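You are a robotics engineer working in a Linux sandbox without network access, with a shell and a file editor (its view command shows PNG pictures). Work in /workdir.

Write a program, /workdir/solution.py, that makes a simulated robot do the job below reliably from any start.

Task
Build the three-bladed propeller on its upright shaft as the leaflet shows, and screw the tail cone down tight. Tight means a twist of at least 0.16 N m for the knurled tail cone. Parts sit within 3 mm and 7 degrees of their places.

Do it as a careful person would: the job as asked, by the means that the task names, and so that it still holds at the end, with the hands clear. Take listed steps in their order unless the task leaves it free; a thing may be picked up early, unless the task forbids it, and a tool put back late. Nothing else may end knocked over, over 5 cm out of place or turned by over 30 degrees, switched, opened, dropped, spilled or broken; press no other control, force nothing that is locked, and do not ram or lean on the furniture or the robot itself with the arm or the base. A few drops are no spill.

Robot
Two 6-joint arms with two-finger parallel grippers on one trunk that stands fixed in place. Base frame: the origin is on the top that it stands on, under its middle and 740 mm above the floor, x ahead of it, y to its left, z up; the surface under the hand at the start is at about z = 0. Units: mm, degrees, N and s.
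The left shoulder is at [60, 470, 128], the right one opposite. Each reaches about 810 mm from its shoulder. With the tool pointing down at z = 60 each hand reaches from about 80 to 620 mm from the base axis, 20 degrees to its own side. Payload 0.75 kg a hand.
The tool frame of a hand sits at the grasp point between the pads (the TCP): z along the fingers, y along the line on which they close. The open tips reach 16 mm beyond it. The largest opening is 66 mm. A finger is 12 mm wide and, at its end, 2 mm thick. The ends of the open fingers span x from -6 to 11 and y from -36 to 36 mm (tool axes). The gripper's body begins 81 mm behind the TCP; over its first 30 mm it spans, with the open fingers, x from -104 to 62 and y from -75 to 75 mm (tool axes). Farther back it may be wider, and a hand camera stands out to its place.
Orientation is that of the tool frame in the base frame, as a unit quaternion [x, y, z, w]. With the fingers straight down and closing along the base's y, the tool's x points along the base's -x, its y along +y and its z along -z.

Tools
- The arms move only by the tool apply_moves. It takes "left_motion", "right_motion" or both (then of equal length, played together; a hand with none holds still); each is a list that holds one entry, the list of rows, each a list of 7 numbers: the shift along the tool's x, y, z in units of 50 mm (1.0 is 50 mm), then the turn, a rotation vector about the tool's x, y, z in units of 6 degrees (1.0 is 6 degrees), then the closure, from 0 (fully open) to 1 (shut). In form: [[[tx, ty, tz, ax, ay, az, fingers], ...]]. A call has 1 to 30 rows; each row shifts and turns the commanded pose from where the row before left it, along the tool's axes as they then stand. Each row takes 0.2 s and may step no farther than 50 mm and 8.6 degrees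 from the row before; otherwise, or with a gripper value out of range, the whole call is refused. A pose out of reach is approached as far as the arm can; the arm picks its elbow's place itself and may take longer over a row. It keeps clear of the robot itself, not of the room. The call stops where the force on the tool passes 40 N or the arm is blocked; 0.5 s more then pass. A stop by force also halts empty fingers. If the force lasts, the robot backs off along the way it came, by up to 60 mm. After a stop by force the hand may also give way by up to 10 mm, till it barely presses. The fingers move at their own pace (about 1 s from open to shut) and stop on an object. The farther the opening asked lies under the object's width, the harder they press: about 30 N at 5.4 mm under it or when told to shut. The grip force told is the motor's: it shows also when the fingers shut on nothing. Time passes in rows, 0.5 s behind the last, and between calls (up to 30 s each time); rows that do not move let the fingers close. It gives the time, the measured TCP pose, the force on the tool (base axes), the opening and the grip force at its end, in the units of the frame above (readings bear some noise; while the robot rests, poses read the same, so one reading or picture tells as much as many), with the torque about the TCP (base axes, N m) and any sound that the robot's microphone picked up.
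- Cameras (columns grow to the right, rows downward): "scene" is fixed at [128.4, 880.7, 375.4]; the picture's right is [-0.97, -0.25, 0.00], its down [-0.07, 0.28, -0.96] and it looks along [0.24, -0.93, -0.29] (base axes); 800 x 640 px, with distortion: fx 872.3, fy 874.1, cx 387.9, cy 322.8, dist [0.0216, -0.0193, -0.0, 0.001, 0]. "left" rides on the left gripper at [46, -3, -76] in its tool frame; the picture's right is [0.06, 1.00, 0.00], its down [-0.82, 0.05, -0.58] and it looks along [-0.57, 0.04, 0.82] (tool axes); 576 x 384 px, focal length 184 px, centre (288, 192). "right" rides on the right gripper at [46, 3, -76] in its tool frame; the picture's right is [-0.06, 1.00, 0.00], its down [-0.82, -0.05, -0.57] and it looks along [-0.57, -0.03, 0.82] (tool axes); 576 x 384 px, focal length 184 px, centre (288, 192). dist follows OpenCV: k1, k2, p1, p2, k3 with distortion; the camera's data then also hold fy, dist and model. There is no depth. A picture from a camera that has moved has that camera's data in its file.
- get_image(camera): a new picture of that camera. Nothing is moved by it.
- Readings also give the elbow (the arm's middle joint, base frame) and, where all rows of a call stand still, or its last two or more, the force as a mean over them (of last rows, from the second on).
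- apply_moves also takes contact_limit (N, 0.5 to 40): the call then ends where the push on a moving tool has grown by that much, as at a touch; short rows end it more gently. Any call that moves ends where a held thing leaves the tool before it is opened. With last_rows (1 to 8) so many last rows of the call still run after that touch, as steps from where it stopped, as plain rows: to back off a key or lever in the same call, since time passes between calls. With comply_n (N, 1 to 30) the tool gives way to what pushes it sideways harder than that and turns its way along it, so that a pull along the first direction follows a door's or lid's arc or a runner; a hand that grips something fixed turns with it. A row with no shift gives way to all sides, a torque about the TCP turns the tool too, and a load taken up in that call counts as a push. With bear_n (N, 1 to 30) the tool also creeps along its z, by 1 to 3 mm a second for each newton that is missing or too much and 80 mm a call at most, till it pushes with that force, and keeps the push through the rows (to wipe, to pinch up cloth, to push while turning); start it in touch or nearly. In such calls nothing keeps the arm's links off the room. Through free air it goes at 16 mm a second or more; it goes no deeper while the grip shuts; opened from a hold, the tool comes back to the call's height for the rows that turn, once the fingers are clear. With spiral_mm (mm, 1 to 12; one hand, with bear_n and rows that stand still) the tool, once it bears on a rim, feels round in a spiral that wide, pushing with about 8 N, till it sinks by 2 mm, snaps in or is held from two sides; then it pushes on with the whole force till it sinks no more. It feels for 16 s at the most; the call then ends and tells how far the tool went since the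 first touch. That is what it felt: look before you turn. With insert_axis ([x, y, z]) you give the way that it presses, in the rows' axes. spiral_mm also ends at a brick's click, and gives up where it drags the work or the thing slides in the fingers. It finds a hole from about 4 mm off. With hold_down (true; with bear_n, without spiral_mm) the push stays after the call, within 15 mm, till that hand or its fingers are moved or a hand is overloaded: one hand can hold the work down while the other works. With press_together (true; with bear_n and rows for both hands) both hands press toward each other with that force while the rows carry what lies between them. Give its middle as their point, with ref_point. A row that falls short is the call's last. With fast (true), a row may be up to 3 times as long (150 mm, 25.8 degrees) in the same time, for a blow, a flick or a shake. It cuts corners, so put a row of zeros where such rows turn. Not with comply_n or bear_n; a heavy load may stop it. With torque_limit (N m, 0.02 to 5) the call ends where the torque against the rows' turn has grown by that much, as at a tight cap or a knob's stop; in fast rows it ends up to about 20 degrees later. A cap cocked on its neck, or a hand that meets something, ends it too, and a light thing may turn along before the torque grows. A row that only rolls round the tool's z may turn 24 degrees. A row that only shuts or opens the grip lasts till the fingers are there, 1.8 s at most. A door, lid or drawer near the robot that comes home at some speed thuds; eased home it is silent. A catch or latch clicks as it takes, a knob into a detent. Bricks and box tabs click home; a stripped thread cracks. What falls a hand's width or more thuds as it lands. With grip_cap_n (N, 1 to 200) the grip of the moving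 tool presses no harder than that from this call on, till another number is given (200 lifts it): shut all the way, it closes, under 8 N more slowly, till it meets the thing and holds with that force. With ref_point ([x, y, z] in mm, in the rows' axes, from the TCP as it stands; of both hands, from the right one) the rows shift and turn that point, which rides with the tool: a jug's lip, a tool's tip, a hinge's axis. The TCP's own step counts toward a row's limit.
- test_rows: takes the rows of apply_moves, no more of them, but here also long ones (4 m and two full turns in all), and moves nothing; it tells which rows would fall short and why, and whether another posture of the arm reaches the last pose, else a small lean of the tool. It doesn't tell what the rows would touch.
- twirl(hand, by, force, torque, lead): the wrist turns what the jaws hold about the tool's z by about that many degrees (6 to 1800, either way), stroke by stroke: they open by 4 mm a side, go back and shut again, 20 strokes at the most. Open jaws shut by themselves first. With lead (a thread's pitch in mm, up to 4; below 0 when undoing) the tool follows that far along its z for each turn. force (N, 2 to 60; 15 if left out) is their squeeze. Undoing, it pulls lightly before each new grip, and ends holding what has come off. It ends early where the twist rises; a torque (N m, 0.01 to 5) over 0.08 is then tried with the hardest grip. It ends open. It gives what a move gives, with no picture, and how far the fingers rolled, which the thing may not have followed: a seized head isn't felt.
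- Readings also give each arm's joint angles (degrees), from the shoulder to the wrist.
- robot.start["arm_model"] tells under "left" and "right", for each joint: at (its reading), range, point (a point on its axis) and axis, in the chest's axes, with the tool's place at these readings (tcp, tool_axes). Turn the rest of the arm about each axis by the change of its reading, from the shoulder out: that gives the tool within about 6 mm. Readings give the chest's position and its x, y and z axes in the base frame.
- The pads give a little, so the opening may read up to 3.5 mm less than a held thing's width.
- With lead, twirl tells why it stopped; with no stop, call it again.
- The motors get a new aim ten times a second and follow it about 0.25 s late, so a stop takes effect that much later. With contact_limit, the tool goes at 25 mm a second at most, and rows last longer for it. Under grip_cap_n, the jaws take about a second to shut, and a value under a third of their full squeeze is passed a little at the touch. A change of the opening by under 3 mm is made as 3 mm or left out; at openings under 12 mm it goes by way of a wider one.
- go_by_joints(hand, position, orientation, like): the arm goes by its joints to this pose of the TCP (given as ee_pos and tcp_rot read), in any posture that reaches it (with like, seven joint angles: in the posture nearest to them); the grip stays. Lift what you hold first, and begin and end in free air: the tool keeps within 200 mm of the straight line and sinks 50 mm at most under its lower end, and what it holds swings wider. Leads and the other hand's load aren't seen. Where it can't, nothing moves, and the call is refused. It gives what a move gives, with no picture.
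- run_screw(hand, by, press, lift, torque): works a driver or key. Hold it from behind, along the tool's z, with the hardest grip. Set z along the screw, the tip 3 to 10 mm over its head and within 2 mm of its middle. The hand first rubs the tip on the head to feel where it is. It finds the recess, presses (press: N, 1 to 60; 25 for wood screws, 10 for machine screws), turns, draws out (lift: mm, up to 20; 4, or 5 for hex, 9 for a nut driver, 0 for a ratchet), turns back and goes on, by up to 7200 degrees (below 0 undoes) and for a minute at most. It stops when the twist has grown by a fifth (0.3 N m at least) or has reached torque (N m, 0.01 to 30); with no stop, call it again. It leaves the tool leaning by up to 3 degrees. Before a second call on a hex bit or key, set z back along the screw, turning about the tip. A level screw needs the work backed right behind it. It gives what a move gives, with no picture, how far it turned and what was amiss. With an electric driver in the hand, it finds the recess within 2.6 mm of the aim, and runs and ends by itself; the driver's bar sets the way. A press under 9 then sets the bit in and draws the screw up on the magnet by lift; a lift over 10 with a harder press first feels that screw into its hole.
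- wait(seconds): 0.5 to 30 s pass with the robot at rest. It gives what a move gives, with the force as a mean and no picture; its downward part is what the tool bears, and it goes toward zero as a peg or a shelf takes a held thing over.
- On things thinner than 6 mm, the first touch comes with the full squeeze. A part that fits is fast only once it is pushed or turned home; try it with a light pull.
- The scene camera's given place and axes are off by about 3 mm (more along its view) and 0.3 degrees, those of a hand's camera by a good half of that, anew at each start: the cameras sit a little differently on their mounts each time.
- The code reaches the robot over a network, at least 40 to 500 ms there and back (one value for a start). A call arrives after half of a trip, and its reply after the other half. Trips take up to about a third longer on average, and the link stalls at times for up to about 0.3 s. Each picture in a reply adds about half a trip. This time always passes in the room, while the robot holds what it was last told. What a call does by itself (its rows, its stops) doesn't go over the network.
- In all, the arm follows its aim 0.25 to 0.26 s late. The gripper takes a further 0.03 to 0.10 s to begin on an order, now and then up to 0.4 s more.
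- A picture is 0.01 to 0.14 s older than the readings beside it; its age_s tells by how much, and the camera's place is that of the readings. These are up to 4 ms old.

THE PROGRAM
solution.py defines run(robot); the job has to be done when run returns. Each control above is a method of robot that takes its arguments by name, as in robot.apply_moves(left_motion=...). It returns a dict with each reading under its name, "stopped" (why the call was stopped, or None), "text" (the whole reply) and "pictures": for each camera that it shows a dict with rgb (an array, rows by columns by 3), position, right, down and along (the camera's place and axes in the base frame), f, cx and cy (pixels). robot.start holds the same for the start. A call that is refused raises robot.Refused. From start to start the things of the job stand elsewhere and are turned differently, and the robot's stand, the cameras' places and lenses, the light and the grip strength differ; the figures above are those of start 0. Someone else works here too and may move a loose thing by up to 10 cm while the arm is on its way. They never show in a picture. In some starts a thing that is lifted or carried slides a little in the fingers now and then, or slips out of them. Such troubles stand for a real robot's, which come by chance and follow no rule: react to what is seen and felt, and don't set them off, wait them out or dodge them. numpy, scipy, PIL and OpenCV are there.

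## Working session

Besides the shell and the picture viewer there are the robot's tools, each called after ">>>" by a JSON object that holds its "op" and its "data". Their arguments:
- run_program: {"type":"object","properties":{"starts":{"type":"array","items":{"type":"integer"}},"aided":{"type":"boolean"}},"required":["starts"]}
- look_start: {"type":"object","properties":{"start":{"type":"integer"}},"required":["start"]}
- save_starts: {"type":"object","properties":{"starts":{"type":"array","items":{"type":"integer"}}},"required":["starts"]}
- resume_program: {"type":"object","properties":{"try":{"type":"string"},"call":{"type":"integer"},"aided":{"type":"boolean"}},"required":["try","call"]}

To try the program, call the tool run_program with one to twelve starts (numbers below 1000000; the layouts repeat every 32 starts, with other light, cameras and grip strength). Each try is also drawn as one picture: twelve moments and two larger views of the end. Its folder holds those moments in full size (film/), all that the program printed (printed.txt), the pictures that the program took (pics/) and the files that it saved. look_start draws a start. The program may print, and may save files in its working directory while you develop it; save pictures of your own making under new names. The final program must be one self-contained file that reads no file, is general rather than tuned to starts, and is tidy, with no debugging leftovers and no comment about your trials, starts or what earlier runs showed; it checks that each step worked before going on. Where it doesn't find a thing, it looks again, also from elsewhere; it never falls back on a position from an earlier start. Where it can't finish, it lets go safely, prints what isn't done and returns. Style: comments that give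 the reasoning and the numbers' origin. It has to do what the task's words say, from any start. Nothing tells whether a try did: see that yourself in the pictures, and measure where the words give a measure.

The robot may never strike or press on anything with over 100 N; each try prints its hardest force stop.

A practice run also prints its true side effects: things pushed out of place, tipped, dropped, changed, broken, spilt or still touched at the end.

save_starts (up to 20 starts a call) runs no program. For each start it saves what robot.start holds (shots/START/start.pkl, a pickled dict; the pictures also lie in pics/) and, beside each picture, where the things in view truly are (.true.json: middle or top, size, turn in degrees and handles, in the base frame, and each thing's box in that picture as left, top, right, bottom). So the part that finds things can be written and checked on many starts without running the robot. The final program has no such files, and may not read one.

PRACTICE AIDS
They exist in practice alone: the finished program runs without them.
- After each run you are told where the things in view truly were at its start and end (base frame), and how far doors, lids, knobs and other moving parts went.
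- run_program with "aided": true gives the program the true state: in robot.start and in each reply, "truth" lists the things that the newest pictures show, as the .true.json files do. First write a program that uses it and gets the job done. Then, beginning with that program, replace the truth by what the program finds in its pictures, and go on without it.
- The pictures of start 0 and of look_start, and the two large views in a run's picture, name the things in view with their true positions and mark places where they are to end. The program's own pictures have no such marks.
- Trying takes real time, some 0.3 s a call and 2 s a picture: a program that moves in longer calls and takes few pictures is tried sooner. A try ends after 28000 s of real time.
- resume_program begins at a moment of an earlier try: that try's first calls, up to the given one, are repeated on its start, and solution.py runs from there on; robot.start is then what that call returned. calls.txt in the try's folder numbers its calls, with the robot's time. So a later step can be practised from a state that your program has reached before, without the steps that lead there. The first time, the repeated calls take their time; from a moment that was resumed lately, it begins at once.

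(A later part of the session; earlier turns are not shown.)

```bash
cd /workdir && cat src/c_arm.py src/d_bench.py
```

```text
# ---------------------------------------------------------------------------- the arms

# Link lengths and limits follow robot.start['arm_model']. The six joints are waist,
# shoulder, elbow, forearm roll, wrist pitch and wrist roll.
SHOULDERS = {'left': (60, 470, 128), 'right': (60, -470, 128)}
UPPER_ARM, FOREARM, HAND = (59.54, 0, 300.03), 300, 199.75
JOINT_AXES = (2, 1, 1, 2, 1, 2)
LEVERS = ((0, 0, 0), UPPER_ARM, (0, 0, FOREARM), (0, 0, 0), (0, 0, 0), (0, 0, HAND))
CAMERAS = {'left': (46.45, -2.78, -76.1), 'right': (46.45, 2.78, -76.1)}  # in tool axes
DOWN = turn(1, 180)  # fingers down, closing along y
# Friction keeps a moving joint this far behind its aim. The shoulder, which bears the
# most, lags three times as much when it lifts (negative way) as when it lowers.
LAG_FORWARD = np.array([.1, .4, .3, .25, .2, .15])
LAG_BACKWARD = np.array([.1, 1.4, .3, .25, .2, .15])
FOLD = np.array([0, -.5, 1, 0, -.5, 0])  # draws the hand straight toward the shoulder
WIDEST = 33  # half the largest opening
TIP, TIP_MIDDLE = 16, 3.5  # the fingertips' z, and the x of their middle


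def links(side, joints):
    """The frame of each joint and, last, of the tool."""
    frames, T = [], shift(*SHOULDERS[side])
    for axis, angle, lever in zip(JOINT_AXES, np.moveaxis(joints, -1, 0), LEVERS):
        frames.append(T @ turn(axis, angle))
        T = frames[-1] @ shift(*lever)
    return np.array([*frames, T])


def tool_pose(side, joints):
    return links(side, joints)[-1]


def joints_for(side, T):
    """Elbow-up joint angles for a tool pose; the elbow is straight if it is out of reach."""
    x, y, z = np.moveaxis(T[..., :3, 3] - HAND * T[..., :3, 2] - SHOULDERS[side], -1, 0)
    upper, kink = np.hypot(*UPPER_ARM[::2]), np.arctan2(*UPPER_ARM[::2])
    waist, radius = np.arctan2(y, x) / DEG, np.hypot(x, y)
    cosine = (radius ** 2 + z ** 2 - upper ** 2 - FOREARM ** 2) / (2 * upper * FOREARM)
    bend = np.arccos(np.clip(cosine, -1, 1))
    lean = np.arctan2(radius, z) - np.arctan2(FOREARM * np.sin(bend),
                                              upper + FOREARM * np.cos(bend))
    W = turn(1, -(lean + bend) / DEG) @ turn(2, -waist) @ T
    return np.stack([waist * DEG, lean - kink, bend + kink,
                     np.arctan2(W[..., 1, 2], W[..., 0, 2]),
                     np.arccos(np.clip(W[..., 2, 2], -1, 1)),
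                     np.arctan2(W[..., 2, 1], -W[..., 2, 0])], -1) / DEG


def joint_motions(side, joints, point=(0, 0, 0)):
    """The step of a tool point for a degree of each joint (columns), and the torque
    (N m) that the arm's weight puts on each joint, with guessed masses."""
    frames = links(side, joints)
    pivots = frames[:6, ..., :3, 3]
    axes = np.array([frames[i, ..., :3, axis] for i, axis in enumerate(JOINT_AXES)])
    levers = (frames[-1] @ (*point, 1))[..., :3] - pivots
    motions = np.concatenate([np.cross(axes, levers) * DEG, axes], -1)
    torques = np.zeros(pivots.shape[:-1])
    for newtons, centre, last in ((8, pivots[1:3].mean(0), 1), (9, pivots[2:4].mean(0), 2),
                                  (10, (frames[-1] @ (-15, 0, -120, 1))[..., :3], 5)):
        moments = np.cross(centre - pivots, (0, 0, -newtons / 1000))
        torques[:last + 1] += (moments * axes).sum(-1)[:last + 1]
    return np.moveaxis(motions, 0, -1), np.moveaxis(torques, 0, -1)


def finger_solids(half):
    """The tapering end and the broad base of the finger on the +y side."""
    return [np.vstack([box((-1.5, 8.45), (half, half + 1.6), (TIP,)),
                       box((-18, 18), (half + 4.6, half + 21.6), (-30,))]),
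            np.vstack([box((-20, 20), (half + 3.5, half + 23), (-30,)),
                       box((-29, 32), (half + 4, half + 27), (-48, -62))])]


def both(solids):
    return [solid * (1, side, 1) for solid in solids for side in (1, -1)]


# Rail, hand camera, the housing opposite it and the wrist, each 4 mm larger than life.
BODY = [box((-29, 29), (-79, 79), (-109, -77)), box((0, 68), (-22, 22), (-109, -68)),
        box((-126, 0), (-30, 30), (-154, -94)), box((-49, 49), (-49, 49), (-240, -109))]


class Drift:
    """Learns how far an arm's true pose lies from the one it reads.

    A Gaussian process over the joints: a shift of the base, an offset and a sag under
    weight in each joint, and a small smooth rest. The spreads are those met in pictures.
    """
    PARAMETERS = spread(6, 6, 1.5, 1, 1, 1, 2, 1, 2.5, .01, .15, .2, .5, .4, .3)
    REST = spread(.7, .7, .7, .2, .2, .2)
    PLAY = spread(.3, .3, .3, .1, .1, .1)
    SCALE = np.array([20, 20, 20, 25, 25, 70])

    def __init__(self, side):
        self.side = side
        self.joints, self.features = np.zeros((0, 6)), np.zeros((0, 15))
        self.errors, self.noise, self.inverse = np.zeros(0), np.zeros((0, 0)), np.zeros((0, 0))

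    def _features(self, joints):
        motions, torques = joint_motions(self.side, joints)
        base = np.broadcast_to(np.eye(6, 3), motions.shape[:-1] + (3,))
        return np.concatenate([base, motions, motions * torques[..., None, :]], -1)

    def _near(self, joints):
        return np.exp(-length((joints[..., None, :] - self.joints) / self.SCALE) ** 2 / 2)

    def _kernel(self, joints, features):
        return (features @ self.PARAMETERS @ self.features.T
                + np.kron(self._near(joints), self.REST))

    def error(self, joints):
        """The step from the read pose to the true one."""
        weights = self.inverse @ self.errors
        return (self._features(joints) @ (self.PARAMETERS @ self.features.T @ weights)
                + self._near(joints) @ weights.reshape(-1, 6) @ self.REST)

    def doubt(self, joints):
        """The covariance of that step."""
        features = self._features(joints)
        kernel = self._kernel(joints[None], features)
        return (features @ self.PARAMETERS @ features.T + self.REST + self.PLAY
                - kernel @ self.inverse @ kernel.T)

    def learn(self, joints, error, covariance):
        self.joints = np.vstack([self.joints, joints])
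        self.features = np.vstack([self.features, self._features(joints)])
        self.errors = np.r_[self.errors, error]
        self.noise = np.pad(self.noise, (0, 6))
        self.noise[-6:, -6:] = covariance + self.PLAY
        self.inverse = np.linalg.inv(self._kernel(self.joints, self.features) + self.noise)


class Arm:
    """One arm with its gripper and camera. Poses given to it are true ones."""

    def __init__(self, robot, side):
        self.robot, self.side = robot, side
        self.note(robot.start)
        self.aim = self.read  # rows count from the last commanded pose
        self.closure, self.load = 0., None
        # The place told with each picture is off by a millimetre that is fixed in base axes.
        told = camera_pose(robot.start['pictures'][side])
        self.given_mount = frame(self.read[:3, :3].T @ told[:3, :3], CAMERAS[side])
        self.told_error = gap(self.read @ self.given_mount, told)[:3]
        self.mount, self.gain = self.given_mount, np.ones(3)
        self.drift = Drift(side)
        self.trim = np.zeros(6)
        self.play = np.zeros(6)  # what the last picture showed beyond the drift
        self.barred = np.zeros((0, 6))  # postures that the robot has refused

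    def note(self, reply):
        self.read = frame(Rotation.from_quat(reply[self.side + '_tcp_rot']).as_matrix(),
                          reply[self.side + '_ee_pos'])
        self.half = reply[self.side + '_grip_width'] / 2
        self.force = np.array(reply[self.side + '_wrist_force'])
        self.twist = -self.read[:3, 2] @ reply[self.side + '_torque']  # against tightening

    @property
    def joints(self):
        return joints_for(self.side, self.read)

    @property
    def pose(self):
        return nudge(self.read, self.drift.error(self.joints) + self.play)

    @property
    def push(self):
        """The force against the waist's swing and against the shoulder's way down. Friction
        reads as up to 30 N along the arm's reach, but as only 3 and 6 N in these."""
        ways = joint_motions(self.side, self.joints)[0][:3, :2].T
        return -ways @ self.force / length(ways)

    @property
    def resting(self):
        return self.push[1] > 9

    @property
    def touching(self):
        return (abs(self.push) > (5, 9)).any() or length(self.force) > 31

    def joints_at(self, pose):
        """The joint readings at which the tool truly has this pose."""
        joints = joints_for(self.side, pose)
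        for _ in range(2):
            joints = joints_for(self.side, nudge(pose, -self.drift.error(joints) - self.play))
        return joints

    def motion(self, rows):
        """Shifts and turns in tool axes, in the form and units that the robot takes."""
        return {self.side + '_motion': [
            [[float(v) for v in (*row[:3] / 50, *row[3:] / 6, self.closure)] for row in rows]]}

    def allowed(self, pose):
        """Asks whether the robot, which keeps clear of itself, would go 5 mm beyond this
        pose. If not, the posture is barred from then on."""
        joints = self.joints_at(pose @ shift(z=5))
        aims = [self.aim, *tool_pose(self.side, np.linspace(self.joints, joints, 13)[1:])]
        rows = [gap(np.eye(4), invert(a) @ b) for a, b in zip(aims, aims[1:])]
        try:
            if 'short' not in self.robot.test_rows(**self.motion(rows))['text']:
                return True
        except self.robot.Refused:  # too long a way to be tested
            return True
        self.barred = np.vstack([self.barred, self.joints_at(pose)])
        return False

    def play_rows(self, rows, **limits):
        """Plays the rows; returns why the call stopped, if it did."""
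        try:
            reply = self.robot.apply_moves(**self.motion(rows), **limits)
        except self.robot.Refused as refusal:
            self.aim = self.read
            raise Trouble(str(refusal)) from refusal
        self.note(reply)
        if reply['stopped']:
            self.aim = self.read
        return reply['stopped']

    def send(self, aims):
        """Plays the aims as rows of at most 50 mm and 8.6 degrees, 30 to a call."""
        rows = []
        for aim in aims:
            start, step = self.aim, gap(self.aim, aim)
            count = int(max(length(step[:3]) / 48, length(step[3:]) / 8.4)) + 1
            for i in range(1, count + 1):
                row = invert(self.aim) @ nudge(start, step * i / count)
                self.aim = nudge(start, step * i / count)
                rows.append(gap(np.eye(4), row))
        for first in range(0, len(rows), 30):
            stopped = self.play_rows(rows[first:first + 30])
            if stopped:
                raise Trouble(stopped.split(';')[0])

    def drive(self, path, dwell=2, free=True):
        """Follows joint angles, aiming ahead by the lag; at rest it aims at the end,
        toward which the joints go on creeping. free says that nothing holds the hand back."""
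        path = np.array(path)
        steps = np.diff(np.vstack([self.joints, path]), axis=0)
        if abs(steps).max() > 90:
            raise Trouble('the wrist is at the end of its range')
        way = np.clip(steps / .2, -1, 1)
        ahead = path + way * np.where(way > 0, LAG_FORWARD, LAG_BACKWARD)
        self.send(tool_pose(self.side, [*ahead, *[ahead[-1]] * dwell, path[-1]] + self.trim))
        short = gap(self.read, self.aim)
        free = free and not self.touching
        if free and (length(short[:2]) > 8 or abs(short[2]) > 19 or length(short[3:]) > 3):
            # More than friction explains: the robot has cut the rows short to keep clear
            # of itself, and counts the next ones from where it is.
            self.aim = tool_pose(self.side, self.joints + self.trim)
        elif free:  # the hand's weight pulls each joint a little off its aim
            self.trim = np.clip(self.trim + .5 * (path[-1] - self.joints), -1, 1)
            # Near full stretch, an aim that has strayed by 2 mm is degrees of the elbow.
            aim = joints_for(self.side, self.aim)
            lag = aim[2] - self.joints[2]
            self.aim = tool_pose(self.side, aim - (lag - np.clip(lag, -1, 1)) * FOLD)

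    def catch_up(self):
        """With each push, the pose from which the robot counts its rows strays a little from
        the aim kept here. Over several long moves that shows, while friction evens out."""
        if not self.touching:
            self.aim = shift(*-.25 * gap(self.read, self.aim, (0, 0, -HAND))[:3]) @ self.aim

    def line(self, goal, pace=8, free=True):
        """Goes straight to a pose, at pace mm a row."""
        start = self.pose
        step = gap(start, goal)
        count = int(max(length(step[:3]) / pace, length(step[3:]) / 5)) + 1
        shares = np.arange(1, count + 1)[:, None] / count
        self.drive(self.joints_at(nudge(np.array([start] * count), shares * step)), free=free)

    def settle(self, goal, point=(0, 0, TIP), across=.6, height=1.5, rounds=8):
        """Works a tool point onto its place. The big joints slip in steps of 2 mm or so,
        so the light wrist, which turns a third of a degree for a mm, takes up the rest."""
        tolerance = np.array([across, across, height, 1.5, 1.5, .8])
        if (abs(gap(self.pose, goal, point)) > (5, 5, 6, 2.5, 2.5, 10)).any():
            self.line(goal, 5)
        for _ in range(rounds):
            miss = gap(self.pose, goal, point) / tolerance
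            if max(length(miss[:2]), abs(miss[2]), length(miss[3:5]), abs(miss[5])) < 1:
                return True
            if self.resting and miss[2] < 0:
                break
            motions = joint_motions(self.side, self.joints, point)[0] / tolerance[:, None]
            effort = np.diag([2, 1.5, 1.5, .2, .2, .1])
            change = np.linalg.solve(motions.T @ motions + effort ** 2, motions.T @ miss)
            self.drive([self.joints + change], dwell=3)
        return False

    def sink(self, degrees):
        """Aims the shoulder alone this much lower. The shaft's top is about level with
        the shoulder, so that goes straight down, and no other joint slips meanwhile."""
        aim = joints_for(self.side, self.aim)
        self.send(tool_pose(self.side, aim + np.outer((.5, 1, 1), (0, degrees, 0, 0, 0, 0))))

    def lift(self, height):
        """Goes up by the shoulder alone, which works at any reach."""
        start = self.joints
        by = height / joint_motions(self.side, start)[0][2, 1]
        self.drive(start + np.outer(np.linspace(0, by, int(height / 6) + 2)[1:], np.eye(6)[1]))

    def wiggle(self):
        """Swings the fingertips round a small circle, twice. One degree is 3.5 mm, of
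        which friction swallows half."""
        phase = np.linspace(0, 4 * np.pi, 21)
        swing = np.outer(np.sin(phase), np.eye(6)[3]) + np.outer(np.cos(phase), np.eye(6)[4])
        swing *= np.minimum(1, 2.5 * np.sin(phase / 4))[:, None]
        self.send(tool_pose(self.side, joints_for(self.side, self.aim) + swing))
< truncated lines 307-340 >
        and a first colour balance from their nearly neutral black."""
        corners = np.concatenate([p['rgb'][335:380, columns].reshape(-1, 3) for p in pictures
                                  for columns in (slice(10, 60), slice(-60, -10))])
        black = np.median(corners, 0) + 1.
        self.gain = black[1] / black * np.exp([.02, 0, -.08])
        fingers = Shape(both(finger_solids(self.half)[:1]), step=1,
                        keep=lambda p: p[:, 2] > -24)
        targets = [Target(View(p, self.given_mount, self.gain), fingers, np.eye(4),
                          ('black', 'not black')) for p in pictures]
        about = self.given_mount[:3, 3]
        step, _, _ = fit(targets, about, spread(2, 2, 2, .11, .11, .11),
                         (5, 4, 2.5, 1.5, 1, .7, .7))
        self.mount = invert(nudge(np.eye(4), step, about)) @ self.given_mount

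    def view(self, picture):
        """The picture at the pose that the drift predicts, with the fingers masked."""
        read = picture['read']
        joints = joints_for(self.side, read)
        tool = nudge(read, self.drift.error(joints))
        view = View(picture, tool @ self.mount, self.gain)
        view.read, view.joints = read, joints
        view.cover(both(finger_solids(self.half)), tool)
        return view

    def locate(self, view, landmarks):
        """Corrects the view's pose by the landmarks in it, and learns from that."""
        covariance = self.drift.doubt(view.joints)
        tool = nudge(view.read, self.drift.error(view.joints))
        view.pose = tool @ self.mount
        doubt = np.sqrt(np.trace(covariance[:3, :3])) + 3 * np.sqrt(np.trace(covariance[3:, 3:]))
        blurs = [b for b in (12, 9, 6, 4) if b < doubt] + [2.5, 1.5, 1, .7]
        step = np.zeros(6)
        if len(blurs) > 4:  # only the big two-coloured outlines are safe from far off
            step = fit(landmarks[:2], tool[:3, 3], covariance, blurs[:-2])[0]
        prior = covariance + spread(.4, .4, .4, .1, .1, .1)
        rough = nudge(np.eye(4), step, tool[:3, 3])
        moved = [Target(view, t.shape, rough @ t.pose, t.sides,
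                        [(shape, rough @ pose) for shape, pose in t.blockers])
                 for t in landmarks]
        step, share, information = fit(moved, tool[:3, 3], prior, blurs[-4:])
        self.play = np.zeros(6)
        if share < .4:
            return False
        true = invert(nudge(rough, step, tool[:3, 3])) @ tool
        view.pose = true @ self.mount
        noise = np.linalg.inv(information + spread(*[1 / 30] * 3, *[1 / 10] * 3))
        self.drift.learn(view.joints, gap(view.read, true), noise)
        self.play = gap(view.read, true) - self.drift.error(view.joints)
        return True


# ---------------------------------------------------------------------- the work place

class Part:
    def __init__(self, kind, pose, score=0.):
        self.kind, self.pose, self.score = kind, pose, score
        self.fitted = False  # on the shaft or a dowel
        self.home = False  # seen to sit there as it should
        self.in_hand = None  # its pose in the tool's axes while it is held
        self.anchor = None  # the same, as it was when taken or after its last slide
        self.mishaps = []  # the arm and its pose at each pick that failed

    @property
    def shape(self):
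        return SHAPES[self.kind]

    @property
    def middle(self):
        return carry(self.pose, self.shape.middle)


def rim(xs, ys, heights):
    corners = box(xs, ys, (0,))[[0, 1, 3, 2]]
    line = np.vstack([np.linspace(a, b, int(length(b - a) / 4))
                      for a, b in zip(corners, np.roll(corners, 1, 0))])
    return np.vstack([line + (0, 0, z) for z in heights])


BOARD_EDGE = rim(BOARD_X, BOARD_Y, (BOARD_TOP,))
BLOCK_POINTS = np.vstack([rim(*[(-BLOCK_HALF, BLOCK_HALF)] * 2, (BLOCK_TOP, 25)),
                          STEELWORK.skin()])
STAND_POINTS = STANDS.skin(3)
# The trunk and the pedestals of the arms, as far out as test_rows keeps a hand from them.
ROBOT_POINTS = np.vstack([
    lathe([(60, 10), (60, 30), (60, 50), (50, 70), (45, 90), (40, 110), (30, 140)], 40),
    *(lathe([(118, 10), (118, 35), (112, 60), (100, 85), (82, 105), (70, 130), (70, 170)],
            48, at[:2]) for at in SHOULDERS.values())])
HAND_PLANES = np.array([np.resize(planes_of(solid), (12, 4))
                        for solid in (*finger_solids(0), *BODY)])
AROUND_BLOCK = Shape([box(*[(-BLOCK_HALF - 10, BLOCK_HALF + 10)] * 2, (0, BLOCK_TOP + 4))],
                     step=50)
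SILL = 592  # from the board's middle, as it is first found, to the window sill on the right


class Bench:
    """What is known of the table: the board, the block, the leaflet and the parts."""

    def __init__(self):
        # Until they are seen: where they would be most in the way.
        self.board = self.block = shift(300, 80)
        self.sill = 80 - SILL
        self.leaflet = np.array([0, 460.])  # its foot is at x = slope * y + offset
        self.parts = []

    @property
    def stack(self):
        return [part for part in self.parts if part.fitted]

    def ground(self, points, inset=0, stands=False):
        """The height of what is fixed under each point."""
        x, y, _ = np.moveaxis(carry(invert(self.board), points), -1, 0)
        tops = [(BOARD_TOP, np.maximum(abs(x - np.mean(BOARD_X)) - np.ptp(BOARD_X) / 2,
                                       abs(y) - BOARD_Y[1])),
                (BLOCK_TOP, abs(carry(invert(self.block), points)[..., :2]).max(-1) - BLOCK_HALF)]
        if stands:
            tops += [(24, np.maximum(abs(x - px) - 11, abs(y - py) - 9)) for px, py in PEGS]
            tops += [(18, np.hypot(x - RING[0], y - RING[1]) - 18),
                     (20, np.hypot(x - WASHER_POST[0], y - WASHER_POST[1]) - 8)]
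        return np.max([top * (outside < -inset) for top, outside in tops], 0)

    def before_leaflet(self, points):
        """The distance of each point in front of the leaflet's face."""
        x, y, z = np.moveaxis(points, -1, 0)
        return (np.polyval(self.leaflet, y) + z * LEAFLET_RUN / LEAFLET_TOP - x) * .89

    def let_down(self, kind, pose):
        """The pose lowered or raised till the part touches what is under it."""
        points = carry(pose, SKINS[kind][::3])
        return shift(z=(self.ground(points, 1.5, True) - points[:, 2]).max()) @ pose

    def obstacles(self, but=(), rims=True):
        """Points on everything that stands up from the flat tops."""
        return np.vstack([carry(self.block, BLOCK_POINTS), carry(self.board, STAND_POINTS),
                          ROBOT_POINTS, *[carry(self.board, BOARD_EDGE)] * rims,
                          *(carry(p.pose, SKINS[p.kind]) for p in self.parts
                            if p not in but and p.in_hand is None)])

    def headroom(self, poses, half):
        """The hand's clearance from the flat tops and the leaflet. A fingertip that
        grazes a top does no harm on an arm this soft, so that counts 3 mm more."""
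        corners = carry(poses, np.vstack([*both(finger_solids(half)), *BODY]))
        return np.minimum(corners[..., 2] - self.ground(corners) + 3,
                          self.before_leaflet(corners) - 2).min(-1)

    @staticmethod
    def elbowroom(pose, half, points):
        """The hand's clearance from these points, up to 30 mm."""
        local = carry(invert(pose), points)
        local[:, 1] = abs(local[:, 1])
        local = local[(local[:, 2] < 46) & (local[:, 1] < 110) & (abs(local[:, 0] + 30) < 130)]
        planes = HAND_PLANES.copy()
        planes[:2, :, 3] -= planes[:2, :, 1] * half
        return (planes[..., :3] @ local.T + planes[..., 3:]).max(1).min(initial=30)

    def room(self, poses, half, points):
        return np.minimum(self.headroom(poses, half),
                          [self.elbowroom(pose, half, points) for pose in poses])

    def strain(self, arm, joints):
        """A cost that grows toward the ends of the joints' ranges; infinite beyond them."""
        waist, shoulder, elbow, twist, pitch, roll = np.moveaxis(joints, -1, 0)
        base = SHOULDERS[arm.side]
        # A nearly straight elbow loses its hold on the reach, a straight wrist on the roll.
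        cost = (ramp(elbow, 50, 24) ** 2 * 12 + ramp(elbow, 140, 165) ** 2 * 6
                + ramp(pitch, 108, 122) ** 2 * 4 + ramp(pitch, 35, 15) ** 2 * 4
                + ramp(abs(roll), 150, 169) ** 2 * 4 + (twist / 70) ** 2)
        valid = ((24 < elbow) & (elbow < 165) & (15 < pitch) & (pitch < 122)
                 & (abs(roll) < 169) & (abs(twist) < 110) & (shoulder < 65))
        valid &= (length((joints[..., None, :] - arm.barred) / (10, 10, 6, 20, 15, 40)) > 1).all(-1)
        # The robot refuses to bring the forearm within some 100 mm of its trunk.
        reach = length((links(arm.side, joints)[3, ..., :3, 3] - base)[..., :2])
        way = np.stack([np.cos(waist * DEG), np.sin(waist * DEG)], -1)
        nearest = np.clip(-way @ base[:2], 0, reach)
        valid &= length(base[:2] + way * nearest[..., None]) > 110
        if arm.side == 'right':  # leaning back swings the upper arm's top toward the sill
            lean = UPPER_ARM[2] * np.sin(shoulder * DEG) - 25
            valid &= base[1] + lean * np.sin(waist * DEG) - 40 * np.cos(waist * DEG) > self.sill
        return np.where(valid, cost, np.inf)

    def landmarks(self, view):
        """The big shapes to be sought in a view; the two plainest come first."""
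        block = [(BLOCK, self.block)]
        return [Target(view, BOARD, self.board, ('wood', 'green'), block),
                Target(view, BLOCK, self.block, ('blue', 'not blue'), [(STEELWORK, self.block)]),
                Target(view, STEELWORK, self.block, ('not blue', 'blue')),
                Target(view, STANDS, self.board, None, block),
                Target(view, BOARD_RIM, self.board, None, block)]

    @staticmethod
    def find_block(views):
        """The rough pose of the one blue square of the block's size; None if there is none."""
        grid = np.stack(np.mgrid[60:560:4, -400:400:4, BLOCK_TOP:BLOCK_TOP + 1], -1)[:, :, 0]
        blue = cv2.blur(mosaic(views, 'blue', grid), (28, 28))
        if blue.max() < .35:  # the propeller hides up to half of it
            return None
        return shift(*grid[blue > blue.max() - .02].mean(0)[:2])

    def move_block(self, pose):
        for part in self.stack:
            part.pose = pose @ invert(self.block) @ part.pose
        self.block = pose

    def follow_block(self, view):
        """The block stands loose on the board, and a hand on the shaft can shove it. So the
        view is laid on the board alone, to see whether the block then shows elsewhere."""
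        outline, block, steelwork, *fixtures = self.landmarks(view)
        about, blurs = self.block[:3, 3], (6, 4, 2.5, 1.5, 1, .7)
        prior, shove = spread(2, 2, 1.5, .4, .4, .4), spread(4, 4, 0, 0, 0, 3)
        step, _, information = fit([outline, *fixtures], about, prior, blurs)
        doubt = np.linalg.inv(information + np.linalg.inv(prior)) + Drift.PLAY
        block.pose = steelwork.pose = nudge(self.block, step)
        step, share, _ = fit([block, steelwork], about, doubt + shove, blurs)
        step = shove @ np.linalg.solve(doubt + shove, step)
        # Mere misfits reach 7 times their doubt; a shove of 2 mm and 2 degrees gives 16.
        if share > .4 and step @ np.linalg.solve(doubt, step) > 10 ** 2:
            self.move_block(nudge(self.block, step))

    def follow_board(self, views):
        """Finds the block wherever it is now, and whether the board has gone along."""
        rough = self.find_block(views)
        if rough is None:
            raise Trouble('the blue block is not to be seen')

        def fitted(shape, pose, *sides):
            step, share, _ = fit([Target(view, shape, pose, sides) for view in views], pose[:3, 3],
                                 spread(10, 10, .01, .01, .01, 5), (9, 6, 4, 2.5, 1.5, 1))
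            return share, nudge(pose, step)

        block = best_of(fitted(BLOCK, rough @ turn(2, heading), 'blue', 'not blue')
                        for heading in range(-30, 31, 10))[1]
        board = best_of(fitted(BOARD, pose, 'wood', 'green')
                        for pose in (self.board, block @ invert(self.block) @ self.board))[1]
        for part in self.parts:
            if not part.fitted and self.ground(part.middle) > 0:
                part.pose = board @ invert(self.board) @ part.pose
        self.board = board
        self.move_block(block)

    def stray_area(self, view):
        """The area (square mm) that tells that the board has been moved: blue beside the
        block, and the green table where the board should be."""
        grid = np.stack(np.mgrid[-200:201:4, -268:269:4, BOARD_TOP:BOARD_TOP + 1], -1)
        points = carry(self.board, grid.reshape(-1, 3))
        rays = view.eye - points
        # Far or slanting rays would strike too far from where they seem to.
        points = points[view.shows(points) & (length(rays) < np.minimum(350, 2.4 * rays[:, 2]))]
        if not len(points):
            return 0
        back, pixels = invert(self.block), view.project(points)
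        beside = ~AROUND_BLOCK.hides(carry(back, points), carry(back, view.eye))
        blue = (sample(view.colour('blue'), pixels) > .8) & beside
        green = (sample(view.colour('green'), pixels) > .8) & (self.ground(points, 10) > 0)
        return 16 * (blue | green).sum()

    def find_leaflet(self, views):
        """Fits a line to the foot of the leaflet, where white paper begins."""
        x, y = self.board[:2, 3]
        grid = np.stack(np.mgrid[x + 155:x + 300:2, y - 280:y + 340:10, 0:1], -1)[:, :, 0]
        paper = cv2.blur(mosaic(views, 'steel', grid), (1, 7)) > .5
        foot = grid[paper.argmax(0), np.arange(paper.shape[1])][paper.sum(0) > 12]
        if len(foot) > 10:
            slopes = np.tan(np.arange(-12, 12.1, .5) * DEG)
            offsets = foot[:, 0] - np.outer(slopes, foot[:, 1])
            middles = np.median(offsets, 1)
            best = np.minimum(abs(offsets - middles[:, None]), 5).sum(1).argmin()
            self.leaflet = np.array([slopes[best], middles[best] - 1])

    def cover_leaflet(self, view):
        """Masks the leaflet, whose drawings have the parts' colours."""
        pixels = np.stack(np.meshgrid(*map(np.arange, view.free.shape[::-1])), -1)
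        view.free &= self.before_leaflet(view.on_level(pixels, 0)) > 0


def mosaic(views, colour, grid):
    """A colour's share at each point of a level grid, as a mean over the views."""
    total, weight = 0, 1e-6
    for view in views:
        pixels, depth = view.project(grid), view.depth(grid)
        share = sample(view.free, pixels) * (depth > 50) * (300 / length(grid - view.eye)) ** 4
        total, weight = total + share * sample(view.colour(colour), pixels), weight + share
    return np.float32(total / weight)
```

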